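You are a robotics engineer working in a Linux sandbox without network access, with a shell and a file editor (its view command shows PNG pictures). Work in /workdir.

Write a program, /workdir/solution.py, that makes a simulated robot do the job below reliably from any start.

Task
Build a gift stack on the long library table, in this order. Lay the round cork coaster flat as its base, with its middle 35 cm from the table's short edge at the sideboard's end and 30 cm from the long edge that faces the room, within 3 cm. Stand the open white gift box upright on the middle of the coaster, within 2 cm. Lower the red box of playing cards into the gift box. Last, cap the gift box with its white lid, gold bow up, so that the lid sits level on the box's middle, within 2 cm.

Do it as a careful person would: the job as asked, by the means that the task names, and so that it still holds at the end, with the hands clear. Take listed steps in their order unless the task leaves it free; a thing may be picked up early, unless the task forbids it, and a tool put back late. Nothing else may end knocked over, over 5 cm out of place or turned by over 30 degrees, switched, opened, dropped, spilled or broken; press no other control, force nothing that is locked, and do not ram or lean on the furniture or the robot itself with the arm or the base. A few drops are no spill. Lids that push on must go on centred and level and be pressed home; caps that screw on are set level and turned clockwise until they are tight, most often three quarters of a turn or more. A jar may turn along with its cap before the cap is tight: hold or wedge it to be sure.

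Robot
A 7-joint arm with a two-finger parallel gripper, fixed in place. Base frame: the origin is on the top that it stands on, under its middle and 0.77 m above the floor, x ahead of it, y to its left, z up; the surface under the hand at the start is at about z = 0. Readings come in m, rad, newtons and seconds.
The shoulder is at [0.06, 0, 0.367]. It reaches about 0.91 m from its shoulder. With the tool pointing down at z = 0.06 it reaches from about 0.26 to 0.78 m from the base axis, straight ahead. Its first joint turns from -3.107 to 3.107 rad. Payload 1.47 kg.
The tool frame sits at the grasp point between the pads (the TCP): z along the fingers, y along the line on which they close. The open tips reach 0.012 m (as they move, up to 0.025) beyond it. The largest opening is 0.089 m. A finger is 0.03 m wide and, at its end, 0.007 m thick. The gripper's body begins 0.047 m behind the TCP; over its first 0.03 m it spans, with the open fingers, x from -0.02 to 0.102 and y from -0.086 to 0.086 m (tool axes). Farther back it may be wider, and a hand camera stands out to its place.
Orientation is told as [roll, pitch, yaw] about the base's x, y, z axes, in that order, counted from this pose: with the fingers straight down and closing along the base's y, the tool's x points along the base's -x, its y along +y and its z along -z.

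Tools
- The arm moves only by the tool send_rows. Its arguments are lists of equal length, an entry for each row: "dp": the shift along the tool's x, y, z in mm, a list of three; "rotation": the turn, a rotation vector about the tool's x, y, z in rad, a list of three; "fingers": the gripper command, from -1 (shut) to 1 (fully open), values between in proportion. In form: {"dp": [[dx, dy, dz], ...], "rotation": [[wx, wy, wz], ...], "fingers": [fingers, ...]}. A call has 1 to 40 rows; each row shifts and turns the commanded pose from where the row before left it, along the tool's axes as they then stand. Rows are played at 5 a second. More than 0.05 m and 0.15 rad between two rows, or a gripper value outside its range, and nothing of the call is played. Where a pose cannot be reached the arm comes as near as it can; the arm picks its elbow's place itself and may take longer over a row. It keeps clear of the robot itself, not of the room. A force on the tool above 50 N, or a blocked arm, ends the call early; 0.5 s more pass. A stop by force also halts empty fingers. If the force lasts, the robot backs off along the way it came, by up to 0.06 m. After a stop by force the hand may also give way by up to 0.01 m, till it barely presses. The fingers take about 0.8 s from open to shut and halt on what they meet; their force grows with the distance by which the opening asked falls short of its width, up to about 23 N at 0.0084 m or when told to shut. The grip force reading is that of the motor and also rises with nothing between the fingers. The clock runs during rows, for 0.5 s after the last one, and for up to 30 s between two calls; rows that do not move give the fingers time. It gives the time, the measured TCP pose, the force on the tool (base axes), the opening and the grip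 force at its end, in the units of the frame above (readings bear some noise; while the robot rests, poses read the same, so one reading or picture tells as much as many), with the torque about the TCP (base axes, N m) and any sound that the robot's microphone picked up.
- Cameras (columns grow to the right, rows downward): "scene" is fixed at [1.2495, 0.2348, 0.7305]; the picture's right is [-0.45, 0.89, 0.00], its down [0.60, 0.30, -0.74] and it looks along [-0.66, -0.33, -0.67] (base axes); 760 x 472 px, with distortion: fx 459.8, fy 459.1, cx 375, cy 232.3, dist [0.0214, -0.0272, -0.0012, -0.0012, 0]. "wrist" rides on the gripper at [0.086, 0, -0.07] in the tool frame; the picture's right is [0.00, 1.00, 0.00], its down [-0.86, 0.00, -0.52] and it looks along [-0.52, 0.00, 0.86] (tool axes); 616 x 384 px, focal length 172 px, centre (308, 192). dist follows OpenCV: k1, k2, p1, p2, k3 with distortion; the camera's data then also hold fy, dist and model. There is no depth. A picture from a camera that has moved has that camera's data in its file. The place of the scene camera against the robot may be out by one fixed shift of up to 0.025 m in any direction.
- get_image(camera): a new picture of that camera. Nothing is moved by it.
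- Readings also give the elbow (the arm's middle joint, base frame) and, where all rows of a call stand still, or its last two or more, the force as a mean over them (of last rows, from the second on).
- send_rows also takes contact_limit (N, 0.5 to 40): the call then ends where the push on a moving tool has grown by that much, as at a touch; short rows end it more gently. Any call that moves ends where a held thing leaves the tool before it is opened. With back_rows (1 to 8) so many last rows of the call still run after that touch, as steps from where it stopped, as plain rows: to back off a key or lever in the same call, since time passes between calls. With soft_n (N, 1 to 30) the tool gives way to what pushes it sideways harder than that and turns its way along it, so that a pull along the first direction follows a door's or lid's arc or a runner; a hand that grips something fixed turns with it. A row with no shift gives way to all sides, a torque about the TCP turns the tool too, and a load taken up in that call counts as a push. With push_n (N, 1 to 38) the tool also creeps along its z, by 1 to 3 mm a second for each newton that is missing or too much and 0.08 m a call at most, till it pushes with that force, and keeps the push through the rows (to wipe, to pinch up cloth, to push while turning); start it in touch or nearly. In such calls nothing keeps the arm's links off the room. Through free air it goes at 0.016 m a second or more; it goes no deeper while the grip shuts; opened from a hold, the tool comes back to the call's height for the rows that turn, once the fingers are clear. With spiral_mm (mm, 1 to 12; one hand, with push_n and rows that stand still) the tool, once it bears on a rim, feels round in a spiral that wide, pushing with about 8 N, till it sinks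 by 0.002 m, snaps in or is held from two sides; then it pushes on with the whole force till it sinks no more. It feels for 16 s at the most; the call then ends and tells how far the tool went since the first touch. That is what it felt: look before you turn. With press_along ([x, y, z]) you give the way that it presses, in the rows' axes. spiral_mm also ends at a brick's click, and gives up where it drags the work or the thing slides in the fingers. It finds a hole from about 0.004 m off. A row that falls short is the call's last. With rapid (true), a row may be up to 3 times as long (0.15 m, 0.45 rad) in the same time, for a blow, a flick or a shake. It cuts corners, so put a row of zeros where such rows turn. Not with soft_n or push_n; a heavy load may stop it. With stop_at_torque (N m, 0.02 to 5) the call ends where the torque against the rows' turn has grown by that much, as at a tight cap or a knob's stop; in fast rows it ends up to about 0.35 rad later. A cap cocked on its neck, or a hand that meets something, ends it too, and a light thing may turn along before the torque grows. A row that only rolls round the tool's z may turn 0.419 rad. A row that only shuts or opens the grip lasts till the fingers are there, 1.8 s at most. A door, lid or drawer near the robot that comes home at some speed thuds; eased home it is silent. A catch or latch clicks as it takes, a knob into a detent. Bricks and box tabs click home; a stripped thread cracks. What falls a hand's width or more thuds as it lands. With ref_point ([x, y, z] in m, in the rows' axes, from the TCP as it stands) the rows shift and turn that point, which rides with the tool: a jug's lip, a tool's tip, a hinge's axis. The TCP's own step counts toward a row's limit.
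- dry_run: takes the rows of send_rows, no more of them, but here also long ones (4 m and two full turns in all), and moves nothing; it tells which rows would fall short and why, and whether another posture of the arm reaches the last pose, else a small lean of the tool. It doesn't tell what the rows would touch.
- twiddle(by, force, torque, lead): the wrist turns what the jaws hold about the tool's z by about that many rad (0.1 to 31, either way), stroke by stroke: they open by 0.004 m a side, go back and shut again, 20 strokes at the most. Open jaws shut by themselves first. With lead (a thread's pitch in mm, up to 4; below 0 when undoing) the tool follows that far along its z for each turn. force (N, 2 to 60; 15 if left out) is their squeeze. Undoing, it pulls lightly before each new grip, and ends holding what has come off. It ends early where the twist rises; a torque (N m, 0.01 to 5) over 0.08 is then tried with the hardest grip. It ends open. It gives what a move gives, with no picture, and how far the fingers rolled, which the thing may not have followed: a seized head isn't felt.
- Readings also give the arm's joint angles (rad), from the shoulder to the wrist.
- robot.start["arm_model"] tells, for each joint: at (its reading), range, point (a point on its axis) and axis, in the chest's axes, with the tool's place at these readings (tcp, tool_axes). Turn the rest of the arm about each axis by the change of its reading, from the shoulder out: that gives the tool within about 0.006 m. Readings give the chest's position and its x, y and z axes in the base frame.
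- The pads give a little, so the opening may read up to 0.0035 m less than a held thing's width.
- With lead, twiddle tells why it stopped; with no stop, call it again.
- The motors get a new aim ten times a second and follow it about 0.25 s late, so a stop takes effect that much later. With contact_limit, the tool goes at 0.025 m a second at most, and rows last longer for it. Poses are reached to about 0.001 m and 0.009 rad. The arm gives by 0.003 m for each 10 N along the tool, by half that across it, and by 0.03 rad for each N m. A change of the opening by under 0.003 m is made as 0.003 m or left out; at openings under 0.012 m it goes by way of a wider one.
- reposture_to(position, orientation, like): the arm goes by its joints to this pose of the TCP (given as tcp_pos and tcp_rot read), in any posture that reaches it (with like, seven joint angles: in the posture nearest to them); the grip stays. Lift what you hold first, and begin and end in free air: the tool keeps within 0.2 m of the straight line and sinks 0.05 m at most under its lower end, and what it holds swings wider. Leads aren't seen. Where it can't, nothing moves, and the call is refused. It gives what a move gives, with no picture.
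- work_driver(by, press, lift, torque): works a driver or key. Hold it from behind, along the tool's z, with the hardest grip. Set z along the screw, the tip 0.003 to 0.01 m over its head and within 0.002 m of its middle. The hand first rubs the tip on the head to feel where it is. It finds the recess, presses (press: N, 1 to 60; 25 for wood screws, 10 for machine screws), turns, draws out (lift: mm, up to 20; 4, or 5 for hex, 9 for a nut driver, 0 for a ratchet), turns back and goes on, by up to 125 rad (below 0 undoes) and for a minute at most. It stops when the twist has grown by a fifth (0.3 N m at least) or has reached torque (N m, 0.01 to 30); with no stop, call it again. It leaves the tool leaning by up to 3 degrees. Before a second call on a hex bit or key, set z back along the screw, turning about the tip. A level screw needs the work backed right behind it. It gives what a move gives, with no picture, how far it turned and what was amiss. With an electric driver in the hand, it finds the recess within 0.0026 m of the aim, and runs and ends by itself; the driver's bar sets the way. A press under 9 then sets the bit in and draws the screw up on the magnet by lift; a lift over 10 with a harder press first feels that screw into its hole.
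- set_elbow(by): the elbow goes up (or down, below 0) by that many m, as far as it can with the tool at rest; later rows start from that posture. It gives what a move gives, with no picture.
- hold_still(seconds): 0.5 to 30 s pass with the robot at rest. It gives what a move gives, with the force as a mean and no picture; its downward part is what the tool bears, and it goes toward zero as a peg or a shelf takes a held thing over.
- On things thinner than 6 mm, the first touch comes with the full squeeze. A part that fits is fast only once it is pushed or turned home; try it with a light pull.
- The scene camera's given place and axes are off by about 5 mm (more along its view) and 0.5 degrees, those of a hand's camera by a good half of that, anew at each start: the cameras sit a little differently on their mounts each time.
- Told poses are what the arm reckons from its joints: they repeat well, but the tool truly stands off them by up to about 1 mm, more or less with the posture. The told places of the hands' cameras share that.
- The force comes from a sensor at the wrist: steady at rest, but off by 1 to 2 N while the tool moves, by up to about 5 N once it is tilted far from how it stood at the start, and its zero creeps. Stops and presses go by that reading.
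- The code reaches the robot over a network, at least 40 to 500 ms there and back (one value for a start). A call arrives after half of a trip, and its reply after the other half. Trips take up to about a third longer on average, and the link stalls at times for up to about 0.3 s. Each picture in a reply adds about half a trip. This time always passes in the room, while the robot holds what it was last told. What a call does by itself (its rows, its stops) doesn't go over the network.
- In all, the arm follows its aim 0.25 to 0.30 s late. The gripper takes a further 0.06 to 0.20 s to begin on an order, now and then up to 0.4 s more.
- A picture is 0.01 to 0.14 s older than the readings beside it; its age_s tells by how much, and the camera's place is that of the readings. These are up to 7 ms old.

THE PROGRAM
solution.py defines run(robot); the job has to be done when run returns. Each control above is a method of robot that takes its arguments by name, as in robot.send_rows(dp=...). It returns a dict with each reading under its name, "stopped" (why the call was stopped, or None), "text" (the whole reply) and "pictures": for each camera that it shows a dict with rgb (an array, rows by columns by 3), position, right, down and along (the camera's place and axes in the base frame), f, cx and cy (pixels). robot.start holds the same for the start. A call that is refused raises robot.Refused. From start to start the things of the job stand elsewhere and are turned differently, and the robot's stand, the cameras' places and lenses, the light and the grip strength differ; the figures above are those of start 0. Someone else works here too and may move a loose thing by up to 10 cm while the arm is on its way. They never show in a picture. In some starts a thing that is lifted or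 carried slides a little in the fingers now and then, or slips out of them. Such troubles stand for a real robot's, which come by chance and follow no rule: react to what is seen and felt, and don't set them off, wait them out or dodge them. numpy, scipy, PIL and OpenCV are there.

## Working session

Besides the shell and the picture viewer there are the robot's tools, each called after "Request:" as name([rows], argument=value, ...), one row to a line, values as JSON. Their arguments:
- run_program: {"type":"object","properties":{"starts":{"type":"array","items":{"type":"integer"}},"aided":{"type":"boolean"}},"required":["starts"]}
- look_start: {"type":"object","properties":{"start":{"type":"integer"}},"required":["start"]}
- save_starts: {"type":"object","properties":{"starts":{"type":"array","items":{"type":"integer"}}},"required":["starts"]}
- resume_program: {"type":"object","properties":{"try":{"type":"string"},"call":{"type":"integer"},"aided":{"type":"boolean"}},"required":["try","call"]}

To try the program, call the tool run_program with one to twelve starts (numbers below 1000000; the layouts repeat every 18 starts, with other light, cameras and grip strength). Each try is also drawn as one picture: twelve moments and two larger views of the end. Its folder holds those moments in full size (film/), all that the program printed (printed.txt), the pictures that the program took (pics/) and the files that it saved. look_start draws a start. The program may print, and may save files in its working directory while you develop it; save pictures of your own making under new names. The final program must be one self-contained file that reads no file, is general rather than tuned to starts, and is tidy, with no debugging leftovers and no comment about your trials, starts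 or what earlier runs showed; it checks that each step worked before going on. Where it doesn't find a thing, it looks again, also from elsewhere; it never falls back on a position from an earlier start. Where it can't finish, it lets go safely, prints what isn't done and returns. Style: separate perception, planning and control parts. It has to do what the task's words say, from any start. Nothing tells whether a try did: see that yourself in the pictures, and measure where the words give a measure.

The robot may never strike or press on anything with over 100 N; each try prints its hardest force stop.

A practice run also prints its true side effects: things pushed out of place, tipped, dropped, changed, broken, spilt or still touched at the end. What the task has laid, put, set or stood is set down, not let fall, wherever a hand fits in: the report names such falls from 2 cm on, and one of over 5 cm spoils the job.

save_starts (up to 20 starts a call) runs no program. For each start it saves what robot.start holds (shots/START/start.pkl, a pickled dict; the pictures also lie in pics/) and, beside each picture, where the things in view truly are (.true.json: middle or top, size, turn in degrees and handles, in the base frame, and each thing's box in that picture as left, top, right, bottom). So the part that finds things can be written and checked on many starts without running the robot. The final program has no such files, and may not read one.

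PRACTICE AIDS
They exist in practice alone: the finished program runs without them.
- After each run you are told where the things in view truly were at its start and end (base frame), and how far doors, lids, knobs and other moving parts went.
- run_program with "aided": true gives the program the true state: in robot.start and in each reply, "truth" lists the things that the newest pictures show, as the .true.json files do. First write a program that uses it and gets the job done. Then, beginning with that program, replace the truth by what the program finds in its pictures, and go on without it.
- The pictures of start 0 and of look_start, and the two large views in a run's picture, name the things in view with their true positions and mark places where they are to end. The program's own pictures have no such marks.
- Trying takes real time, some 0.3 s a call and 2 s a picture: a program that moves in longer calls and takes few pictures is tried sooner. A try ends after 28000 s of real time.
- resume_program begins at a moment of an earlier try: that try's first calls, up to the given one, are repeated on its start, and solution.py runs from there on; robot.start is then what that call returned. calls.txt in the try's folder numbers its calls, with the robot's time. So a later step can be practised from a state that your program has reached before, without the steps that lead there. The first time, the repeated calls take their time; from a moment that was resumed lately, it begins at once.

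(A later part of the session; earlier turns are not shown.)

```bash
cd /workdir/dev; cat parts/30_control.py
```

```text
# ----------------------------------------------------------------------------------------------
# Control
# ----------------------------------------------------------------------------------------------

DOWNWARD = np.diag([-1.0, 1.0, -1.0])      # the tool's axes at an orientation of zero
ROWS_PER_CALL = 40
SETTLING_ROWS = 2
TOUCH = 3.0             # N
PRESS = 6.0             # N
ROUNDS = 24
GRIP_WIDTH = {BOX: WALL, CARDS: 2 * CARDS.half[0], LID: BOW_WIDTH}


class Arm:
    """Straight moves of the hand, each checked against the readings."""

    def __init__(self, robot):
        self.robot = robot
        self.reading = robot.start
        self.opening = robot.start["finger_gap"]

    @property
    def pose(self):
        rotation = Rotation.from_euler("xyz", self.reading["tcp_rot"]).as_matrix() @ DOWNWARD
        return Pose(np.array(self.reading["tcp_pos"], float), rotation)

    @property
    def gap(self):
        return self.reading["finger_gap"]

    def shot(self):
        return self.robot.get_image(camera="wrist")["pictures"]["wrist"], self.pose

    def play(self, path, **options):
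        """Moves through the poses; tells why the robot stopped short of the end, if it did."""
        rows = [before.inverse() @ after for before, after in zip([self.pose] + path, path)]
        for first in range(0, len(rows), ROWS_PER_CALL):
            batch = rows[first:first + ROWS_PER_CALL]
            try:
                self.reading = self.robot.send_rows(
                    dp=[(1000 * row.position).tolist() for row in batch],
                    rotation=[Rotation.from_matrix(row.rotation).as_rotvec().tolist() for row in batch],
                    fingers=[float(np.clip(2 * self.opening / WIDEST - 1, -1, 1))] * len(batch), **options)
            except self.robot.Refused as refusal:
                raise Setback(f"the robot refused a move: {refusal}") from refusal
            if self.reading["stopped"]:
                return self.reading["stopped"]
        return None

    def path_to(self, target, step, eased):
        start_twist = twist(self.pose)
        if abs(start_twist) > 2.4:
            wrist = -self.reading["joint angles"][6]
            start_twist = wrist + wrap(start_twist - wrist)
        samples = blend(self.pose, target, np.linspace(0.0, 1.0, 9), start_twist)
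        angle = sum(before.angle_to(after) for before, after in zip(samples, samples[1:]))
        count = max(np.linalg.norm(target.position - self.pose.position) / step, angle / min(8.0 * step, 0.135))
        shares = np.linspace(0.0, 1.0, int(count * (1.5 if eased else 1.0)) + 2)[1:]
        return blend(self.pose, target, shares ** 2 * (3 - 2 * shares) if eased else shares, start_twist)

    def is_at(self, target):
        return np.linalg.norm(self.pose.position - target.position) < 0.005 and self.pose.angle_to(target) < 0.04

    def check_arrival(self, target):
        if not self.is_at(target):
            raise Setback("the arm fell short of its aim")

    def move(self, target, step=0.045):
        stopped = self.play(self.path_to(target, step, eased=True) + [target] * SETTLING_ROWS)
        if stopped:
            raise Setback(f"a move was stopped: {stopped}")
        self.check_arrival(target)

    def swing_to(self, target):
        """Goes to a pose high in free air, and into the plain posture there: elbow up and wrist not flipped."""
        if self.pose.position[2] < target.position[2] - 0.02:
            self.play(self.path_to(target, 0.045, eased=True))
        try:
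            self.reading = self.robot.reposture_to(
                position=target.position.tolist(),
                orientation=Rotation.from_matrix(target.rotation @ DOWNWARD).as_euler("xyz").tolist(),
                like=[float(azimuth(target.position)), 0.0, 0.0, 1.7, 0.0, 1.0, float(-twist(target))])
        except self.robot.Refused as refusal:
            print(f"The arm keeps its posture: {refusal}")
        self.move(target)

    def feel(self, target, step=0.004, force=TOUCH):
        """Moves till the hand touches something; tells how far from the target it then is."""
        if self.play(self.path_to(target, step, eased=False), contact_limit=force):
            return float(np.linalg.norm(target.position - self.pose.position))
        self.check_arrival(target)
        return 0.0

    def grip(self, opening):
        self.opening = opening
        self.play([self.pose] * 2)

    def rise(self, height):
        if self.pose.position[2] < height - 0.003:
            self.move(at_height(self.pose, height), step=0.03)


class Job:
    def __init__(self, robot):
        self.arm = Arm(robot)
        self.scene = Scene(robot.start["pictures"]["scene"])
        self.planner = Planner(self.scene)
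        self.load = None        # the thing in the fingers
        self.held = None        # its pose in the tool's frame
        self.width = None       # its width between the fingers
        self.taken_at = None    # the hand's pose when it was gripped
        self.dropped = set()    # the things that slipped out of the fingers and have not been taken up since
        self.clearing = set()   # the things that are to be put aside in this round
        self.steps = (("the coaster is not at its place", self.coaster_laid, self.lay_coaster),
                      ("the gift box is not on the coaster", self.box_stood, self.stand_box),
                      ("the cards are not in the gift box", self.cards_inserted, self.insert_cards),
                      ("the lid is not on the gift box", self.box_capped, self.cap_box))

    def run(self):
        for rounds_left in range(ROUNDS, -1, -1):
            self.clearing.clear()
            try:
                self.survey()
                action = next((action for _, done, action in self.steps if not done()), None)
                if action is None:
                    fell_in = CARDS in self.dropped
                    print("The gift stack is built" + (", but the cards fell into the box." if fell_in else "."))
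                    return
                if rounds_left:
                    action()
            except Setback as setback:
                print(f"Setback: {setback}.")
                self.let_go()
        print("Not done: " + "; ".join(fault for fault, done, _ in self.steps if not done()) + ".")

    # What is done so far

    def near(self, shape, other, tolerance):
        poses = self.scene.poses
        return shape in poses and other in poses and apart(poses[shape].position, poses[other].position) < tolerance

    def coaster_laid(self):
        coaster = self.scene.poses.get(COASTER)
        tolerance = 0.02 if self.box_stood() else 0.01
        return bool(coaster and self.scene.corner) and apart(coaster.position, self.scene.goal) < tolerance

    def box_stood(self):
        return BOX not in self.dropped and self.near(BOX, COASTER, 0.015 if self.scene.cards_inside else 0.009)

    def cards_inserted(self):
        return self.scene.cards_inside

    def box_capped(self):
        if LID in self.dropped or not self.near(LID, BOX, 0.012):
            return False
        lid, box = self.scene.poses[LID], self.scene.poses[BOX]
        return lid.position[2] - box.position[2] < LID_SEAT + 0.008 and lid.tilt < 0.12

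    # Looking

    def survey(self):
        """Looks over the table from above, and from more places if something is missing."""
        earlier, shots = copy.copy(self.scene), []
        self.arm.opening = 0.014
        self.arm.rise(HOVER)
        for wider in (False, True):
            for station in survey_stations(self.scene.focus, wider):
                self.arm.swing_to(station)
                shots.append(self.arm.shot())
            self.scene.take_in(shots, earlier)
            if self.scene.complete:
                return

    def require(self, *shapes):
        if self.scene.corner is None:
            raise Setback("the table's corner is not in sight")
        for shape in shapes:
            if shape not in self.scene.poses:
                raise Setback(f"the {shape.name} is not in sight")

    def look(self):
        return self.scene.view(*self.arm.shot())

    def check_hold(self):
        if not self.holds():
            raise Setback(f"the {self.load.name} is not in the fingers")

    def holds(self):
        return max(self.width - 0.006, self.width / 2) < self.arm.gap < self.width + 0.005

    def measure_hold(self):
        """Sees how the load sits in the fingers now."""
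        self.check_hold()
        self.held = find_in_hand(self.load, self.look(), self.arm.pose, self.held)

    # Handling

    def come_down(self, shape, plan):
        """Brings the empty hand into a planned pose at a thing, looking at the thing on the way.

        Gives the move as corrected by the looks, or None if another thing had to be put aside first.
        """
        for _ in range(4):
            move = plan()
            if move.blocker:
                return self.put_aside(move.blocker)
            self.arm.opening = move.opening
            try:
                arrived = self.close_in(shape, move)
            except Setback:
                self.planner.failed.append(move.hand)
                raise
            if arrived:
                return arrived
            self.arm.rise(HOVER)
        raise Setback(f"the {shape.name} does not stay put")

    def close_in(self, shape, move):
        """Goes down in stages with a look before each; gives None as soon as the thing has been moved."""
        def stages(move):
            return at_height(move.backed_off(STAND_OFF), HOVER), move.backed_off(STAND_OFF), move.hand

        self.arm.move(stages(move)[0])
        for stage in (0, 1):
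            move = self.corrected(shape, move)
            if move is None:
                return None
            start, end = stages(move)[stage:stage + 2]
            self.arm.move(start)
            if self.arm.feel(end, step=0.005) > 0.003:
                raise Setback("the hand met something on its way down")
        return self.corrected(shape, move) and move

    def corrected(self, shape, move):
        """The move as a new look at its thing corrects it, or None if that has been moved."""
        shift = self.scene.follow(shape, [self.look()])
        hand = shift @ move.hand
        if apart(hand.position, move.hand.position) > 0.008 or hand.angle_to(move.hand) > 0.1:
            return None
        return replace(move, hand=hand, thing=move.thing and shift @ move.thing)

    def push(self, shape, plan):
        move = self.come_down(shape, plan)
        if move:
            stopped = self.arm.feel(move.end, step=0.005, force=PRESS) > 0.005
            back = direction(bearing(move.hand.position - move.end.position))
            self.arm.move(self.arm.pose.shifted(0.006 * back + 0.01 * UP), step=0.01)
            self.arm.rise(HOVER)
            if stopped:
                self.planner.failed.append(move.hand)
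                raise Setback(f"the {shape.name} met something on its way")

    def pick(self, shape, neat=False):
        """Takes a thing if it lies handy, or else rights it; tells whether it is in the fingers then."""
        if shape is LID and self.scene.poses[shape].tilt > OVERTURNED:
            if self.take(shape, WALL):
                self.turn_over()
        elif self.planner.lies_handy(shape):
            return self.take(shape, GRIP_WIDTH[shape], neat)
        else:
            self.push(shape, lambda: self.planner.topple(shape))
        return False

    def turn_over(self):
        landing = self.planner.turning_over(self.held, self.arm.pose @ self.held)
        self.carry(landing.hand)
        self.lower(landing.hand)
        self.arm.grip(landing.opening)
        self.load = None
        self.arm.move(landing.end, step=0.01)
        self.arm.rise(HOVER)

    def take(self, shape, width, neat=False):
        """Grips a thing and lifts it a little; tells whether it got to that."""
        move = self.come_down(shape, lambda: self.planner.grasp(shape, neat))
        if move is None:
            return False
        self.arm.grip(0.0)
        self.load, self.width, self.taken_at = shape, width, self.arm.pose
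        self.held = self.arm.pose.inverse() @ move.thing
        if not self.holds():
            self.planner.failed.append(move.hand)
            self.release(move.opening)
            raise Setback(f"the fingers missed the {shape.name}")
        del self.scene.poses[shape]
        self.dropped.discard(shape)
        gripped = self.held
        self.arm.move(move.backed_off(0.025), step=0.01)
        self.measure_hold()
        if self.held.position[2] - gripped.position[2] > 0.008:
            raise Setback(f"the {shape.name} slid down in the fingers")
        return True

    def with_load_at(self, hand, height):
        return hand.shifted((height - self.load.underside(hand @ self.held)) * UP)

    def carry(self, hand, height=None):
        """Lifts the load to that height, or just clear of what lies between, and takes it over the hand pose."""
        height = height or self.planner.carry_height(self.load, self.held, self.arm.pose, hand)
        height = max(height, self.load.underside(self.arm.pose @ self.held))
        for target in (self.with_load_at(self.arm.pose, height), self.with_load_at(hand, height)):
            if not self.arm.is_at(target):
                self.arm.move(target, step=0.03)
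                self.check_hold()

    def line_up(self, target):
        """Corrects for how the load sits in the fingers; gives the hand pose that puts it at the target."""
        height = (self.arm.pose @ self.held).position[2]
        for _ in range(3):
            before = self.held
            self.measure_hold()
            hand = target @ self.held.inverse()
            self.arm.move(hand.shifted((height - target.position[2]) * UP), step=0.015)
            if np.linalg.norm(self.held.position - before.position) < 0.002 and self.held.angle_to(before) < 0.02:
                break
        return hand

    def lower(self, hand):
        """Lowers the load till it is borne; tells how far above the hand pose that was."""
        if self.arm.pose.position[2] < hand.position[2] + 0.016 or not self.arm.feel(hand.shifted(0.012 * UP)):
            self.arm.feel(hand.shifted(-0.008 * UP), step=0.002)
        self.check_hold()
        return self.arm.pose.position[2] - hand.position[2]

    def release(self, opening=None):
        self.arm.grip(opening or (GRIP_WIDTH[CARDS] + 0.006 if self.load is CARDS else 0.04))
        self.load = None
        self.arm.move(self.arm.pose.shifted(0.03 * UP), step=0.015)
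        self.arm.rise(HOVER)

    def set_down(self, landing):
        """Carries the load low over the table to a landing and leaves it there."""
        shape = self.load
        self.carry(landing.hand)
        if self.lower(self.line_up(landing.thing)) > 0.01:
            self.planner.uneven.append(landing.thing.position)
            self.arm.rise(self.arm.pose.position[2] + 0.02)
            raise Setback(f"the {shape.name} came down on something")
        self.scene.poses[shape] = self.arm.pose @ self.held
        self.release()

    def put_aside(self, shape):
        if shape in self.clearing:
            raise Setback(f"the {shape.name} is hemmed in")
        self.clearing.add(shape)
        if self.pick(shape):
            self.set_down(self.planner.parking(shape, self.held, self.arm.pose @ self.held))

    def fit_to_box(self, tolerance):
        """Lowers the load into or onto the box, lining it up anew if it meets the rim."""
        shape = self.load
        for _ in range(4):
            over_rim = self.scene.poses[BOX].position[2] + BOX.height + 0.02
            beside = self.planner.beside_box(shape, self.held, self.arm.pose @ self.held, over_rim)
            self.carry(beside.hand)
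            self.carry(beside.hand, over_rim)
            self.scene.follow(BOX, [self.look().past(shape, self.arm.pose @ self.held)], trust=0.4)
            if not self.near(BOX, COASTER, 0.018):
                raise Setback("the gift box has been moved off the coaster")
            landing = self.planner.onto_box(shape, self.held)
            self.carry(landing.hand, over_rim)
            hand = self.line_up(landing.thing)
            if (shape is CARDS or self.hook_on(landing.thing)) and self.lower(hand) < tolerance:
                return
        raise Setback(f"the {shape.name} keeps meeting the rim of the gift box")

    def hook_on(self, seat):
        """Works the lid's skirt over the rim; tells whether that went without a stop."""
        above, *way = (pose @ self.held.inverse() for pose in hooking_poses(seat))
        self.arm.move(above, step=0.015)
        return all(self.arm.feel(hand, step=0.002, force=PRESS) < 0.002 for hand in way)

    def let_go(self):
        """Sets what the hand still holds back where it was, or else down on the spot, and takes the hand clear."""
        try:
            if self.load and self.holds():
                self.carry(self.taken_at)
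        except Setback as setback:
            print(f"Setback: {setback}.")
        try:
            if self.load:
                if self.holds():
                    self.arm.feel(self.with_load_at(self.arm.pose, -0.02), step=0.003)
                else:
                    self.dropped.add(self.load)
                self.release()
            self.arm.rise(HOVER)
        except Setback as setback:
            print(f"Setback: {setback}.")

    # The steps

    def lay_coaster(self):
        cover = next((shape for shape in (LID, BOX) if self.scene.covers_goal(shape)), None)
        if cover and COASTER not in self.scene.poses:
            self.put_aside(cover)
        else:
            self.require(COASTER)
            self.push(COASTER, self.planner.push)

    def stand_box(self):
        self.require(BOX)
        grasp = self.planner.grasp(BOX)
        blocker = self.planner.onto_coaster(grasp.hand.inverse() @ grasp.thing).blocker
        if blocker:
            self.put_aside(blocker)
        elif self.pick(BOX):
            self.set_down(self.planner.onto_coaster(self.held))

    def insert_cards(self):
        self.require(CARDS)
        if self.pick(CARDS, neat=True):
            self.fit_to_box(0.012)
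            self.release()

    def cap_box(self):
        self.require(LID)
        if self.pick(LID, neat=True):
            self.fit_to_box(0.009)
            self.arm.feel(self.arm.pose.shifted(-0.005 * UP), step=0.001, force=PRESS)
            self.release()


def run(robot):
    Job(robot).run()
```

```bash
cd /workdir/dev; cat parts/10_perception.py
```

```text
# ----------------------------------------------------------------------------------------------
# Perception
# ----------------------------------------------------------------------------------------------

WHITE, GOLD, RED, CORK = range(4)


@dataclass(frozen=True, eq=False)
class Edges:
    """Sample points on a thing's edges, in its own frame."""
    point: np.ndarray
    along: np.ndarray
    outward: np.ndarray
    face_a: np.ndarray
    face_b: np.ndarray
    colour: np.ndarray

    @classmethod
    def of(cls, samples):
        return cls(*(np.array(column) for column in zip(*samples)))

    def pick(self, which):
        return Edges(*(column[which] for column in vars(self).values()))

    def outline(self, eye):
        """The samples that bound a patch of colour for an eye at this place."""
        sight = eye - self.point
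        return self.pick(((sight * self.face_a).sum(1) > 0) != ((sight * self.face_b).sum(1) > 0))


@dataclass(frozen=True, eq=False)
class Shape:
    """A prism with its origin in the middle of its underside."""
    name: str
    half: tuple
    height: float
    period: float       # the turn after which it looks the same; 0 if it is round
    corners: np.ndarray
    edges: Edges
    patches: tuple      # (point, the normal of its face or zero if it shows from all sides, colour)
    lookalikes: tuple = (ORIGIN,)   # the turns that leave its outline as it is, but not its faces

    @property
    def middle(self):
        return self.height / 2 * UP

    @property
    def radius(self):
        return float(np.hypot(*self.half)) if self.period else self.half[0]

    def underside(self, pose):
        """The height of its lowest corner in that pose."""
        return pose.apply(self.corners)[:, 2].min()

    def distance(self, points):
        """How far points in its own frame are outside of it."""
        x, y = abs(points[:, :2]).T
        sides = [x - self.half[0], y - self.half[1]] if self.period else [np.hypot(x, y) - self.radius]
        beyond = np.array(sides + [abs(points[:, 2] - self.height / 2) - self.height / 2])
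        return np.linalg.norm(np.maximum(beyond, 0.0), axis=0) + np.minimum(beyond.max(0), 0.0)


def block_corners(half, height):
    return grid((-half[0], half[0]), (-half[1], half[1]), (0.0, height))


def block_edges(half, height, colour, count=12):
    samples = []
    for side in range(4):
        normal, along = direction(side * np.pi / 2), direction((side + 1) * np.pi / 2)
        out, wide = half[side % 2], half[1 - side % 2]
        for s in np.linspace(-0.86, 0.86, count) * wide:
            foot = out * normal + s * along
            samples.append((foot, along, (normal - UP) / np.sqrt(2), normal, -UP, colour))
            samples.append((foot + height * UP, along, (normal + UP) / np.sqrt(2), normal, UP, colour))
        for z in np.arange(0.015, height - 0.015, 0.012):
            corner = out * normal + wide * along + z * UP
            samples.append((corner, UP, (normal + along) / np.sqrt(2), normal, along, colour))
    return samples


def disc_edges(radius, height, colour, count=48):
    samples = []
    for angle in np.arange(count) * 2 * np.pi / count:
        normal, along = direction(angle), direction(angle + np.pi / 2)
        for z, face in ((0.0, -UP), (height, UP)):
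            samples.append((radius * normal + z * UP, along, (normal + face) / np.sqrt(2), normal, face, colour))
    return samples


def ribbon_edges(half_width, height):
    spots = np.linspace(0.028, 0.060, 6)
    return [(np.array([side * half_width, y, height]), direction(np.pi / 2), side * direction(0.0), UP, 0 * UP, GOLD)
            for side in (-1, 1) for y in np.concatenate([spots, -spots])]


def patches(colour, xs, ys, z, normal=0 * UP):
    return tuple((point, normal, colour) for point in grid(xs, ys, [z]))


def wall_patches(colour, half, z):
    normals = [direction(side * np.pi / 2) for side in range(4)]
    return tuple((half * normal + aside * np.cross(UP, normal) + z * UP, normal, colour)
                 for normal in normals for aside in (-0.6 * half, 0.6 * half))


WALL = 0.003
BOX_FLOOR = 0.004
LID_TOP = 0.0285
LID_INSIDE = 0.066      # half the width inside the lid's skirt
LID_SEAT = 0.071        # the height of the lid's lower edge over the box's foot, once it is home
BOW_WIDTH = 0.018
BOW_SKEW = 0.14         # the bow's long axis against the lid's x
BOW = Pose.upright(LID_TOP * UP, BOW_SKEW).apply(block_corners((0.046, 0.011), 0.0235))

COASTER = Shape("coaster", (0.05, 0.05), 0.006, 0.0,
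                block_corners((0.05, 0.05), 0.006),
                Edges.of(disc_edges(0.0498, 0.005, CORK)),
                patches(CORK, (-0.025, 0.0, 0.025), (-0.025, 0.0, 0.025), 0.006))
BOX = Shape("gift box", (0.0653, 0.0653), 0.097, np.pi / 2,
            block_corners((0.0653, 0.0653), 0.097),
            Edges.of(block_edges((0.0653, 0.0653), 0.097, WHITE)),
            patches(WHITE, (-0.05, 0.0, 0.05), (-0.05, 0.0, 0.05), 0.097))
CARDS = Shape("pack of cards", (0.033, 0.046), 0.019, np.pi,
              block_corners((0.033, 0.046), 0.019),
              Edges.of(block_edges((0.033, 0.046), 0.0185, RED, count=20)),
              patches(RED, (-0.02, 0.02), (-0.03, -0.01, 0.01, 0.03), 0.012))
LID = Shape("lid", (0.0693, 0.0693), 0.052, np.pi,
            np.vstack([block_corners((0.0693, 0.0693), LID_TOP), BOW]),
            Edges.of(block_edges((0.0693, 0.0693), LID_TOP, WHITE) + ribbon_edges(0.009, LID_TOP)),
            patches(WHITE, (-0.045, 0.045), (-0.05, 0.05), LID_TOP, UP)
            + patches(GOLD, (0.0,), (-0.055, 0.055), LID_TOP, UP)
            + patches(GOLD, (-0.022, 0.0, 0.022), (0.0,), 0.046, UP)
            + patches(WHITE, (-0.05, -0.025, 0.0, 0.025, 0.05), (0.0,), 0.0, -UP)
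            + patches(WHITE, (0.0,), (-0.05, -0.025, 0.025, 0.05), 0.0, -UP)
            + wall_patches(WHITE, 0.0693, LID_TOP / 2),
            tuple(flip @ Pose.upright(0 * UP, spin) for spin in (0.0, np.pi / 2)
                  for flip in (ORIGIN, Pose(LID_TOP * UP, turn([np.pi, 0.0, 0.0])))))
THINGS = (BOX, LID, CARDS, COASTER)

# The tilts in which a thing is looked for: as it should lie, and as it may after a fall.
FLAT = (0.0,)
ON_RIM = (0.0, 0.22, 0.45)
FALLEN = {CARDS: (0.3, 0.6, 0.85, 1.1, 1.35, np.pi / 2),
          LID: (0.3, 0.6, 0.85, 1.1, 1.35, np.pi / 2, 1.9, 2.2, 2.5, 2.8, np.pi)}


def chroma(rgb):
    """Log colour ratios, which hardly change with shade; a colour cast only shifts them."""
    log = np.log(cv2.GaussianBlur(rgb.astype(np.float32), (0, 0), 0.7) + 6.0)
    return np.dstack([log[..., 0] - log[..., 1], log[..., 1] - log[..., 2]])


def widen(mask):
    return cv2.dilate(mask.astype(np.uint8), np.ones((5, 5), np.uint8)).astype(bool)


class Camera:
    def __init__(self, picture, mount=ORIGIN):
        axes = np.column_stack([picture["right"], picture["down"], picture["along"]])
        self.pose = Pose(np.array(picture["position"], float), axes) @ mount
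        self.eye = self.pose.position
        self.focal = float(picture["f"])
        self.centre = np.array([picture["cx"], picture["cy"]], float) - 0.5
        self.rows, self.columns = picture["rgb"].shape[:2]

    def project(self, points):
        local = (points - self.eye) @ self.pose.rotation
        return self.centre + self.focal * local[..., :2] / np.maximum(local[..., 2:], 1e-3)

    def lookup(self, image, pixels):
        """Nearest pixels of an image; zero outside of it."""
        u, v = np.rint(pixels[..., 0]).astype(int), np.rint(pixels[..., 1]).astype(int)
        inside = (u >= 0) & (v >= 0) & (u < self.columns) & (v < self.rows)
        values = image[v * inside, u * inside]
        return values * (inside if image.ndim == 2 else inside[..., None])

    def shadow(self, points):
        """The mask that the convex hull of these points covers in the picture."""
        mask = np.zeros((self.rows, self.columns), np.uint8)
        hull = cv2.convexHull(np.clip(self.project(points), -3000, 3000).astype(np.int32))
        return cv2.fillConvexPoly(mask, hull, 1).astype(bool)


def wood_colour(picture, middle):
    """The commonest colour around a point of the table top."""
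    camera = Camera(picture)
    span = np.linspace(-0.2, 0.2, 60)
    pixels = camera.project(flat(middle) + grid(span, span, [0.0]))
    values = camera.lookup(chroma(picture["rgb"]), pixels)
    values = values[camera.lookup(picture["rgb"].max(2) > 70, pixels)]
    colour = np.median(values, 0)
    for width in (0.08, 0.04, 0.03):
        near = np.linalg.norm(values - colour, axis=1) < width
        colour = np.median(values[near], 0) if near.any() else colour
    return colour


class View(Camera):
    """A wrist picture with its colours told against that of the table."""

    HAND_BODY = grid((0.0, 0.025), (-0.058, 0.058), (-0.06, -0.046))

    def __init__(self, picture, tool, wood, mount):
        super().__init__(picture, mount)
        self.rgb = cv2.GaussianBlur(picture["rgb"].astype(np.float32), (0, 0), 0.6)
        relative = chroma(picture["rgb"]) - wood
        depth = relative @ np.float32([0.545, 0.84])
        self.redness = relative @ np.float32([0.84, -0.545])
        self.colours = np.dstack([
            ramp(-depth, 0.03, 0.14) * ramp(abs(self.redness), 0.14, 0.07),
            ramp(-self.redness, 0.04, 0.16) * ramp(depth, -0.1, 0.15),
            cv2.morphologyEx(ramp(self.redness, 0.15, 0.45), cv2.MORPH_CLOSE, np.ones((7, 7), np.uint8)),
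            ramp(depth, 0.03, 0.13) * ramp(abs(self.redness), 0.07, 0.03),
        ]).astype(np.float32)
        brightness = self.rgb.max(2)
        black = brightness < 0.3 * np.percentile(brightness, 65)
        fingers = cv2.morphologyEx(black.astype(np.uint8), cv2.MORPH_CLOSE, np.ones((7, 7), np.uint8))
        body = np.maximum.accumulate(self.shadow(tool.apply(self.HAND_BODY)), axis=0)
        self.seen = ~widen(fingers | body)
        self.wood = self.seen & (depth > -0.1) & (self.redness > -0.05) & (self.redness < 0.16)

    def past(self, shape, pose):
        """The same view less what the shape hides."""
        view = copy.copy(self)
        view.seen = self.seen & ~widen(self.shadow(pose.apply(shape.corners)))
        return view

    def colour_at(self, pixels, colours):
        """How well each pixel has the colour asked for it, and whether it is in sight at all."""
        values = self.lookup(self.colours, pixels)
        index = np.broadcast_to(colours, values.shape[:-1])[..., None]
        return np.take_along_axis(values, index, -1)[..., 0], self.lookup(self.seen, pixels)


@dataclass(frozen=True, eq=False)
class Sighting:
    pose: Pose
    fit: float      # share of the outline in sight that lies on edges of the picture
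    shown: float    # share of the outline that is in sight
    faces: float    # how well its faces have their colours

    @property
    def sure(self):
        return self.fit > 0.6 and self.shown > 0.3

    @property
    def likely(self):
        return self.fit > 0.4 and self.shown > 0.2


def patch_match(shape, views, rotation, places):
    """For each place, how well the shape's faces would have their colours there."""
    points, normals, colours = (np.array(column) for column in zip(*shape.patches))
    total, count = 0.0, 1.0
    for view in views:
        sight = (view.eye - places) @ rotation
        facing = ramp(sight @ normals.T / np.linalg.norm(sight, axis=1, keepdims=True), 0.2, 0.6)
        facing[:, ~normals.any(1)] = 1.0
        which = facing.any(0)
        match, seen = view.colour_at(view.project(places[:, None] + points[which] @ rotation.T), colours[which])
        weight = seen * facing[:, which]
        total, count = total + (match * weight).sum(1), count + weight.sum(1)
    return total / count


def face_match(shape, views, pose):
    return patch_match(shape, views, pose.rotation, pose.position[None])[0]


def outline_match(shape, views, rotation, places, width):
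    """For each place, how well the shape's colours would end at its outline there."""
    total, count = 0.0, 10.0
    for view in views:
        edges = shape.edges.outline((view.eye - places.mean(0)) @ rotation)
        points, step = places[:, None] + edges.point @ rotation.T, width * edges.outward @ rotation.T
        inner, inner_seen = view.colour_at(view.project(points - step), edges.colour)
        outer, outer_seen = view.colour_at(view.project(points + step), edges.colour)
        seen = inner_seen & outer_seen
        total, count = total + ((inner - outer) * seen).sum(1), count + seen.sum(1)
    return total / count


def stances(shape, tilts, step):
    """Poses that are tilted so, in turns by step, with their lowest corner at height 0."""
    for tilt in tilts:
        level = abs(np.sin(tilt)) < 0.01
        for yaw in np.arange(0.0, (shape.period or step) if level else 2 * np.pi, step):
            for spin in (0.0,) if level else np.arange(4) * np.pi / 4:
                rotation = turn(yaw * UP) @ turn([0.0, tilt, 0.0]) @ turn(spin * UP)
                yield Pose(-(shape.corners @ rotation[2]).min() * UP, rotation)


def guesses(shape, views, middle, span, tilts):
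    """The best few poses of the shape within span of middle, resting at its height."""
    count, step, yaw_step = (3, 0.007, np.pi / 20) if tilts is FLAT else (8, 0.012, np.pi / 12)
    axis = np.arange(-span, span + step / 2, step)
    spots = middle + grid(axis, axis, [0.0])
    tiles = np.rint(spots[:, :2] / 0.12) @ [1, 100]
    found = []
    for stance in stances(shape, tilts, yaw_step):
        places = spots + stance.position
        faces = patch_match(shape, views, stance.rotation, places)
        for tile in np.unique(tiles[faces > 0.45]):
            which = np.flatnonzero((tiles == tile) & (faces > 0.45))
            score = outline_match(shape, views, stance.rotation, places[which], step) + 0.4 * faces[which]
            found.append((score.max(), Pose(places[which[score.argmax()]], stance.rotation)))
    best = []
    for _, pose in sorted(found, key=lambda entry: -entry[0]):
        if len(best) < count and all(apart(pose.position, other.position) > 0.03
                                     or pose.rotation[:, 2] @ other.rotation[:, 2] < 0.9 for other in best):
            best.append(pose)
    return best


def trace_edges(shape, view, pose, reach):
    """Looks across each outline sample, up to reach (m), for the edge in the picture.

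    Gives the samples in sight, the edge's pixel and normal for each, and whether one was found.
    """
    edges = shape.edges.outline(pose.inverse().apply(view.eye))
    pixel = view.project(pose.apply(edges.point))
    along = view.project(pose.apply(edges.point + 0.001 * edges.along)) - pixel
    outward = view.project(pose.apply(edges.point + 0.001 * edges.outward)) - pixel
    normal = along[:, ::-1] * [1, -1] / (np.linalg.norm(along, axis=1, keepdims=True) + 1e-9)
    normal *= np.sign((normal * outward).sum(1, keepdims=True))
    steps = int(np.clip(2 * reach * view.focal / np.linalg.norm(pose.position - view.eye), 4, 50))
    margin = 6
    offsets = np.arange(-steps - margin, steps + margin + 1) / 2
    line = (pixel[:, None] + offsets[:, None] * normal[:, None]).astype(np.float32)
    match, seen = view.colour_at(line, edges.colour[:, None])
    shown = seen[:, steps:steps + 2 * margin + 1].all(1)
    rgb = cv2.remap(view.rgb, line[..., 0], line[..., 1], cv2.INTER_LINEAR, borderMode=cv2.BORDER_REPLICATE)

    def beside(values, shift):
        return values[:, margin + shift:values.shape[1] - margin + shift]

    drop = sum(beside(match, -shift) - beside(match, shift) for shift in (3, 4, 5)) / 3
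    drop *= beside(seen, -5) & beside(seen, 5)
    slope = np.linalg.norm(beside(rgb, 1) - beside(rgb, -1), axis=2)
    strength = np.maximum(drop, 0.0) * slope
    rows, peak = np.arange(len(pixel)), strength[:, 1:-1].argmax(1) + 1
    before, at, after = (slope[rows, peak + shift] for shift in (-1, 0, 1))
    fraction = np.clip((after - before) / (2 * np.maximum(2 * at - before - after, 1e-3)), -1.0, 1.0)
    hit = pixel + ((peak - steps + fraction) / 2)[:, None] * normal
    found = drop[rows, peak] > 0.3
    return edges.point[shown], hit[shown], normal[shown], found[shown], len(pixel)


# How far a fit may shift and turn a thing from its guess, and the wrist camera from its told place.
STANDING = np.array([0.05, 0.05, 0.0003, 0.001, 0.001, 0.5])
LEVEL = np.array([0.05, 0.05, 0.01, 0.003, 0.003, 0.5])
LOOSE = np.array([0.02, 0.02, 0.02, 0.1, 0.1, 0.2])
IN_HAND = np.array([0.015, 0.005, 0.015, 0.04, 0.15, 0.1])
MOUNT = np.array([0.003, 0.003, 0.005, 0.004, 0.004, 0.004])


def fit_edges(arrange, slack, reaches=(0.012, 0.006, 0.003, 0.002)):
    """Finds the change for which the (shape, view, pose) entries of arrange(change) match the pictures.

    Gives the change, the share of the outline in sight that fits, and the share in sight.
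    """
    def misses(change):
        return np.concatenate([((view.project(pose.apply(points)) - hit) * normal).sum(1)
                               for (_, view, pose), (points, hit, normal, _, _) in zip(arrange(change), traces)])

    change = np.zeros(len(slack))
    for reach in reaches:
        traces = [trace_edges(*entry, reach) for entry in arrange(change)]
        found = np.concatenate([trace[3] for trace in traces])
        shown = len(found) / sum(trace[4] for trace in traces)
        if found.sum() < 8:
            return change, 0.0, shown
        for _ in range(4):
            miss = misses(change)
            slopes = np.column_stack([(misses(change + 1e-5 * unit) - miss) / 1e-5 for unit in np.eye(len(slack))])
            spread = np.clip(1.5 * np.median(abs(miss[found])), 0.4, 10.0)
            weight = found / (1 + (miss / (1.5 * spread)) ** 2) ** 2 / (2 * spread) ** 2
            change -= np.linalg.solve(slopes.T @ (weight[:, None] * slopes) + np.diag(slack ** -2.0),
                                      slopes.T @ (weight * miss) + change / slack ** 2)
    return change, float((found & (abs(misses(change)) < 1.6)).mean()), shown


def refine(shape, views, frame, slack=LEVEL, within=ORIGIN):
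    """Fits a thing that is guessed to be at frame @ within; the slack is along the axes of frame."""
    change, fit, shown = fit_edges(
        lambda change: [(shape, view, frame @ nudge(change) @ within) for view in views], slack)
    pose = frame @ nudge(change) @ within
    faces = face_match(shape, views, pose)
    plausible = faces > 0.5 and abs(change[2]) < 0.008 + slack[2]
    return Sighting(pose, fit * plausible, shown, faces)


def right_side_out(shape, views, pose):
    """Of the poses with this outline, the one whose faces match the pictures best."""
    return max((pose @ lookalike for lookalike in shape.lookalikes), key=lambda pose: face_match(shape, views, pose))


def find(shape, views, middle, span, tilts=FLAT):
    """The surest sighting of the shape within span of middle and at about its height, or None."""
    poses = guesses(shape, views, middle, span, tilts)
    if tilts is not FLAT:
        for _ in range(2):
            poses = [right_side_out(shape, views, refine(shape, views, pose, LOOSE).pose) for pose in poses]
    sightings = [refine(shape, views, pose, LEVEL if tilts is FLAT else LOOSE) for pose in poses]
    sightings = [sighting for sighting in sightings if sighting.sure and sighting.pose.tilt < max(tilts) + 0.3
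                 and abs(shape.underside(sighting.pose) - middle[2]) < 0.04]
    return max(sightings, key=lambda sighting: sighting.fit * min(sighting.shown, 0.6) * sighting.faces, default=None)


def find_in_hand(shape, view, tool, held):
    """How a thing sits in the fingers now; that it has slid or swung far needs clear evidence."""
    best = refine(shape, [view], tool, IN_HAND, held)
    for pitch, sink in product((0.0, -0.15, 0.15, -0.3, 0.3), (0.0, 0.012)):
        if best.fit < 0.8:
            other = refine(shape, [view], tool @ nudge(np.array([0.0, 0.0, sink, 0.0, pitch, 0.0])), IN_HAND, held)
            best = other if other.sure and other.fit > best.fit + 0.1 else best
    return tool.inverse() @ best.pose if best.likely else held


def calibrate(views, poses):
    """How the wrist camera stands off its told place, from things that lie flat on the table; None if unclear."""
    def arrange(change):
        mount, *moves = map(nudge, change.reshape(-1, 6))
        frames = [view.pose @ mount.inverse() @ view.pose.inverse() for view in views]
        return [(shape, view, frame @ Pose.upright(flat(pose.position), pose.yaw) @ move)
                for (shape, pose), move in zip(poses.items(), moves) for view, frame in zip(views, frames)]

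    change, fit, _ = fit_edges(arrange, np.concatenate([MOUNT] + [STANDING] * len(poses)))
    return nudge(change[:6]) if fit > 0.6 else None


def find_corner(views, middle, span=0.75, cell=0.005):
    """The table's corner with the redder floor beyond both edges, or None.

    Its x points out over the short edge to the sideboard, its y over the long edge into the room.
    """
    axis = np.arange(-span, span, cell)
    votes = [view.lookup(np.dstack([view.wood * (2 * ramp(view.redness, 0.015, 0.055) - 1), view.wood]),
                         view.project(middle + grid(axis, axis, [0.0]))) for view in views]
    red, count = sum(votes).T
    floor = (red / np.maximum(count, 1)).reshape(len(axis), -1).astype(np.float32)
    before = np.float32([[1], [1], [1], [0], [0], [0], [0]]) / 3

    def edge_leading_to(image, length):
        step = cv2.filter2D(np.maximum(-image, 0), -1, before) * cv2.filter2D(np.maximum(image, 0), -1, before[::-1])
        cells = int(length / cell)
        return cv2.blur(step, (cells, 1), anchor=(cells - 1, 0), borderType=cv2.BORDER_CONSTANT)

    def best_of(yaws):
        results = []
        for yaw in yaws:
            warp = cv2.getRotationMatrix2D((len(axis) / 2,) * 2, -np.degrees(yaw), 1.0)
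            turned = cv2.warpAffine(floor, warp, floor.shape)
            score = edge_leading_to(turned, 0.4) * edge_leading_to(turned.T, 0.6).T
            i, j = np.unravel_index(score.argmax(), score.shape)
            results.append((score[i, j], Pose.upright(middle, yaw) @ Pose.upright([axis[i], axis[j], 0.0])))
        return max(results, key=lambda result: result[0])

    _, rough = best_of(np.radians(np.arange(0, 360, 2)))
    score, corner = best_of(rough.yaw + np.radians(np.arange(-2, 2, 0.25)))
    return corner if score > 0.08 else None


class FreeSpace:
    """The room that the clutter leaves: a point is free if some view shows bare wood behind it."""

    def __init__(self, views, poses):
        self.maps = []
        for view in views:
            bare = view.wood.copy()
            for shape, pose in poses.items():
                bare |= view.seen & widen(view.shadow(pose.apply(shape.corners)))
            bare = cv2.medianBlur(bare.astype(np.uint8), 5)
            self.maps.append((view, cv2.distanceTransform(bare, cv2.DIST_L2, 3)))

    def room(self, points):
        """The free distance around each point, as far as the views prove it."""
        return np.max([view.lookup(pixels_free, view.project(points)) / view.focal
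                       * ((points - view.eye) @ view.pose.rotation[:, 2]) for view, pixels_free in self.maps], 0)


class Scene:
    """What is known of the table and of the things on it."""

    def __init__(self, overview):
        camera = Camera(overview)
        gaze = camera.pose.rotation[:, 2]
        self.focus = camera.eye - gaze * camera.eye[2] / gaze[2]
        self.wood = None
        self.mount = None
        self.corner = None
        self.free = None
        self.poses = {}
        self.cards_inside = False

    @property
    def goal(self):
        return self.corner.apply(np.array([-FROM_SHORT_EDGE, -FROM_LONG_EDGE, 0.0]))

    @property
    def complete(self):
        return self.corner is not None and len(self.poses) + self.cards_inside == len(THINGS)

    def covers_goal(self, shape):
        pose = self.poses.get(shape)
        return bool(pose and self.corner) and apart(pose.position, self.goal) < shape.radius + COASTER.radius

    def view(self, picture, tool):
        if self.wood is None:
            self.wood = wood_colour(picture, self.focus)
        return View(picture, tool, self.wood, self.mount or ORIGIN)

    def take_in(self, shots, earlier):
        """Finds everything anew in pictures from above; the earlier scene vouches only for what is covered."""
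        views = [self.view(*shot) for shot in shots]
        self.find_things(views, earlier)
        lying = {shape: pose for shape, pose in self.poses.items() if pose.tilt < 0.02 and pose.position[2] < 0.003}
        if self.mount is None and len(lying) >= 2:
            self.mount = calibrate(views, lying)
            if self.mount:
                return self.take_in(shots, earlier)
        self.corner = self.corner or find_corner(views, self.focus)
        if self.corner:
            self.focus = self.goal
        self.free = FreeSpace(views, self.poses)

    def find_things(self, views, earlier):
        box, coaster = earlier.poses.get(BOX), earlier.poses.get(COASTER)
        lid = box and earlier.cards_inside and find(LID, views, box.position + (LID_SEAT + 0.008) * UP, 0.07, ON_RIM)
        if lid:
            self.poses, self.cards_inside = {**earlier.poses, LID: lid.pose}, True
            return
        self.poses, self.cards_inside = {}, False
        for shape in THINGS:
            sighting = self.search(shape, views)
            if sighting:
                self.poses[shape] = sighting.pose
        if coaster and BOX in self.poses and apart(coaster.position, self.poses[BOX].position) < 0.04:
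            self.poses.setdefault(COASTER, coaster)
        self.poses = {shape: self.at_rest(shape, pose) for shape, pose in self.poses.items()}

    def search(self, shape, views):
        """Looks for a thing flat on the table first, then for where else it may have got to."""
        clear = self.past_others(views, shape)
        sighting = find(shape, clear, self.focus, 0.48)
        if sighting or shape not in FALLEN:
            return sighting
        if shape is CARDS and BOX in self.poses:
            rim = self.poses[BOX].position + BOX.height * UP
            sighting = find(CARDS, views, rim, 0.08) or find(CARDS, views, rim, 0.08, ON_RIM)
            self.cards_inside = not sighting and self.shows_red_in_box(views)
            if sighting or self.cards_inside:
                return sighting
        return find(shape, clear, self.focus, 0.4, FALLEN[shape])

    def at_rest(self, shape, pose):
        """The pose with the height that its support gives it, if it lies flat."""
        if pose.tilt > 0.02 or pose.position[2] > 0.014:
            return pose
        coaster = self.poses.get(COASTER)
        on_coaster = shape is not COASTER and coaster and apart(coaster.position, pose.position) < COASTER.radius
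        return Pose.upright(flat(pose.position) + (COASTER.height if on_coaster else 0.0) * UP, pose.yaw)

    def past_others(self, views, shape):
        """The views less what the taller kinds of thing hide."""
        for other in THINGS[:THINGS.index(shape)]:
            if other in self.poses:
                views = [view.past(other, self.poses[other]) for view in views]
        return views

    def shows_red_in_box(self, views):
        box = self.poses[BOX]
        view = min(views, key=lambda view: apart(view.eye, box.position))
        span = np.linspace(-0.045, 0.045, 20)
        red, _ = view.colour_at(view.project(box.apply(grid(span, span, [0.02]))), RED)
        return bool(red.mean() > 0.12)

    def follow(self, shape, views, trust=1.0):
        """Looks for a thing at and around its last place; tells how far it has shifted, or raises if it is gone.

        Of a shift so small that it may be an error of the look, only the share trust is believed.
        """
        last = self.poses[shape]
        if shape.underside(last) < 0.03:
            views = self.past_others(views, shape)
        sighting = refine(shape, views, last, LEVEL if last.tilt < 0.02 else LOOSE)
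        if sighting.shown <= 0.3:
            return ORIGIN
        if sighting.fit < 0.8 and last.tilt < 0.02:
            sighting = find(shape, views, last.position, 0.14) or sighting
        if not (sighting.sure or sighting.likely and apart(sighting.pose.position, last.position) < 0.005):
            raise Setback(f"the {shape.name} is no longer where it was")
        twins = [sighting.pose @ Pose.upright(np.zeros(3), step * shape.period) for step in range(4)]
        pose = min(twins, key=last.angle_to) if shape.period else Pose(sighting.pose.position, last.rotation)
        if apart(pose.position, last.position) < 0.007:
            pose = pose.shifted((1.0 - trust) * (last.position - pose.position))
        self.poses[shape] = self.at_rest(shape, pose)
        return self.poses[shape] @ last.inverse()
```

```bash
cd /workdir/dev; cat hooks.py; cat x_flip.py; ls /workdir/runs | tail -12; cat /workdir/runs/024*78*/printed.txt 2>/dev/null | head -20
```

```text
# ---- dev hooks (never in the final program) ----
import pickle as _pickle, time as _time, traceback as _tb
np.set_printoptions(precision=1, suppress=True, linewidth=200)
_NAMES = {COASTER: 'coaster', BOX: 'gift box', CARDS: 'pack of cards', LID: 'box lid'}
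_T = {}; _SHOTS = []; _J = [None]; _CALLS = [0]
def _err(shape, pose):
    t = _T.get(_NAMES[shape])
    if t is None: return f'{shape.name} at {pose.position*1000} yaw {np.degrees(pose.yaw):.1f} tilt {np.degrees(pose.tilt):.1f}'
    mid = pose.apply(np.array([0, 0, shape.height / 2]))
    dy = np.degrees(wrap(pose.yaw - np.radians(t['yaw']), shape.period)) if shape.period else 0
    return f"{shape.name} err {(mid - t['centre'])*1000} {dy:.1f}d tilt {np.degrees(pose.tilt):.1f}/{t.get('tilt')}"
_F = open('log.txt', 'w', buffering=1); _print = print
def print(*a): _print(*a, file=_F)
def _log(*a): print(f"[{_J[0].arm.reading['clock']:.0f}s #{_CALLS[0]}]", *a)
class _Counter:
    def __init__(s, r): s._r = r
    def __getattr__(s, n):
        f = getattr(s._r, n)
        if n in ('start', 'Refused'): return f
        def g(*a, **k): _CALLS[0] += 1; return f(*a, **k)
        return g
def _wrap(cls, name, after):
    f = getattr(cls, name)
    def g(self, *a, **k):
        r = f(self, *a, **k); after(self, r, *a, **k); return r
    setattr(cls, name, g)
def _shot(self):
    r = self.robot.get_image(camera='wrist')
    for t in r.get('truth') or []: _T[t['name']] = t
    _SHOTS.append(dict(pic=r['pictures']['wrist'], pos=self.pose.position, rot=self.pose.rotation, truth=r.get('truth'), call=_CALLS[0], gap=self.gap))
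    return r['pictures']['wrist'], self.pose
Arm.shot = _shot
def _played(self, r, path, **k):
    _log('   q', np.round(self.reading['joint angles'], 2).tolist(), self.pose.position * 1000, 'twist %.2f lean %.2f' % (twist(self.pose), np.arcsin(self.pose.rotation[2, 0])), 'gap', self.gap)
    txt = self.reading['text']
    odd = [l for l in txt.split('\n') if 'sound' in l or 'reach' in l or 'hear' in l]
    if r or odd: _log('  stop', (r or '')[:70], 'z %.4f' % self.pose.position[2], 'F', self.reading['force'], 'M', self.reading['moment'], 'gap', self.gap, odd)
_wrap(Arm, 'play', _played)
def _surveyed(self, r):
    s = self.scene; t = _T.get('left part of the library table')
    g = '' if not (t and s.corner) else (s.goal - Pose.upright(flat(t['top']), np.radians(t['yaw'])).apply(np.array([-0.07, 0.1, 0]))) * 1000
    _log('SURVEY', ' | '.join(_err(k, p) for k, p in s.poses.items()), '| inside', s.cards_inside, 'goal', g if len(g) else s.corner and s.goal * 1000, 'shots', len(_SHOTS))
_wrap(Job, 'survey', _surveyed)
_wrap(Scene, 'follow', lambda self, r, shape, views, **k: _log(' follow', _err(shape, self.poses[shape]), 'UNSEEN' if r is ORIGIN else ''))
_wrap(Job, 'measure_hold', lambda self, r: _log(' hold', _err(self.load, self.arm.pose @ self.held), 'in hand', self.held.position * 1000, 'gap', self.arm.gap))
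_wrap(Job, 'lower', lambda self, r, hand: _log(' lowered', self.load.name, 'above %.1f' % (r * 1000)))
def _mv(m): return f"cost {m.cost:.2f} at {m.hand.position*1000} twist {twist(m.hand):.2f} lean {np.arcsin(m.hand.rotation[2,0]):.2f} open {m.opening*1000:.0f} blocker {m.blocker and m.blocker.name}"
_wrap(Planner, 'push', lambda self, r: _log(' plan push', _mv(r), 'to', r.end.position * 1000))
_wrap(Planner, 'grasp', lambda self, r, shape, neat=False: _log(' plan grasp', shape.name, _mv(r), 'askew %.2f' % wrap(r.thing.yaw - self.scene.poses[shape].yaw)))
_wrap(Planner, 'onto_coaster', lambda self, r, held: _log(' plan onto coaster', _mv(r)))
_wrap(Planner, 'parking', lambda self, r, *a: _log(' plan parking', _mv(r)))
def run(robot):
    if 'scene' not in (robot.start.get('pictures') or {}): robot.start['pictures'] = robot.get_image(camera='scene')['pictures']
    _J[0] = job = Job(_Counter(robot)); t0 = _time.process_time()
    try: globals().get('experiment', Job.run)(job)
    except Exception: print('CRASH', _tb.format_exc()); _print('CRASH')
    m = job.scene.mount
    print('cpu %.0f' % (_time.process_time() - t0), 'clock', job.arm.reading['clock'], 'mount', m and m.position * 1000)
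    for s in _SHOTS: s['pic'] = dict(s['pic'], rgb=cv2.imencode('.png', s['pic']['rgb'])[1])
    _pickle.dump(dict(shots=_SHOTS, wood=job.scene.wood, mount=m and (m.position, m.rotation), scene={k: v for k, v in robot.start['pictures']['scene'].items() if k != 'rgb'}), open('dev.pkl', 'wb'))
    _print(''.join(l[:110] + '\n' for l in open('log.txt').read().split('\n') if l[:4] in ('Setb', 'Not ', 'The '))[-600:], end='')
_wrap(Planner, 'beside_box', lambda self, r, *a: _log(' plan beside', _mv(r)))
_wrap(Arm, 'swing_to', lambda self, r, t: _log('   q swung'))
_wrap(Planner, 'topple', lambda self, r, s: _log(' plan topple', s.name, _mv(r), 'to', r.end.position * 1000))
_wrap(Planner, 'turning_over', lambda self, r, *a: _log(' plan turn over', _mv(r)))
_wrap(Job, 'hook_on', lambda self, r, seat: _log(' hooked', r))
ROUNDS = 8
def experiment(job):
    take_in = Scene.take_in
    def first(self, shots, earlier):
        if not earlier.poses and 'gift box' in _T:
            earlier.poses = {COASTER: Pose.upright(flat(_T['gift box']['centre']))}
        take_in(self, shots, earlier)
    Scene.take_in = first
    def snap(tag):
        r = job.arm.robot.get_image(camera='scene'); cv2.imwrite(f'flip_{_CALLS[0]:03d}_{tag}.png', r['pictures']['scene']['rgb'][..., ::-1])
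    def turn_over(self):
        landing = self.planner.turning_over(self.held, self.arm.pose @ self.held)
        self.carry(landing.hand); self.lower(landing.hand); snap('down')
        self.arm.grip(landing.opening); self.load = None; snap('open')
        self.arm.move(blend(self.arm.pose, landing.end, [0.5])[0], step=0.01); snap('half')
        self.arm.move(landing.end, step=0.01); snap('out')
        self.arm.rise(HOVER); snap('up')
    Job.turn_over = turn_over
    job.run()
023_start69
023_start70
023_start71
024_start72
024_start73
024_start74
024_start75
024_start76
024_start77
024_start78
024_start79
024_start80
Setback: the hand met something on its way down.
Setback: the coaster is out of reach.
Setback: the coaster is out of reach.
Setback: the coaster is out of reach.
Setback: the coaster is out of reach.
Setback: the coaster is out of reach.
Setback: the coaster is out of reach.
Setback: the coaster is out of reach.
Setback: the coaster is out of reach.
Setback: the coaster is out of reach.
Setback: the coaster is out of reach.
Setback: the coaster is out of reach.
Setback: the coaster is out of reach.
Setback: the coaster is out of reach.
Setback: the coaster is out of reach.
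Setback: the coaster is out of reach.
Setback: the coaster is out of reach.
Setback: the coaster is out of reach.
Setback: the coaster is out of reach.
Setback: the coaster is out of reach.
```

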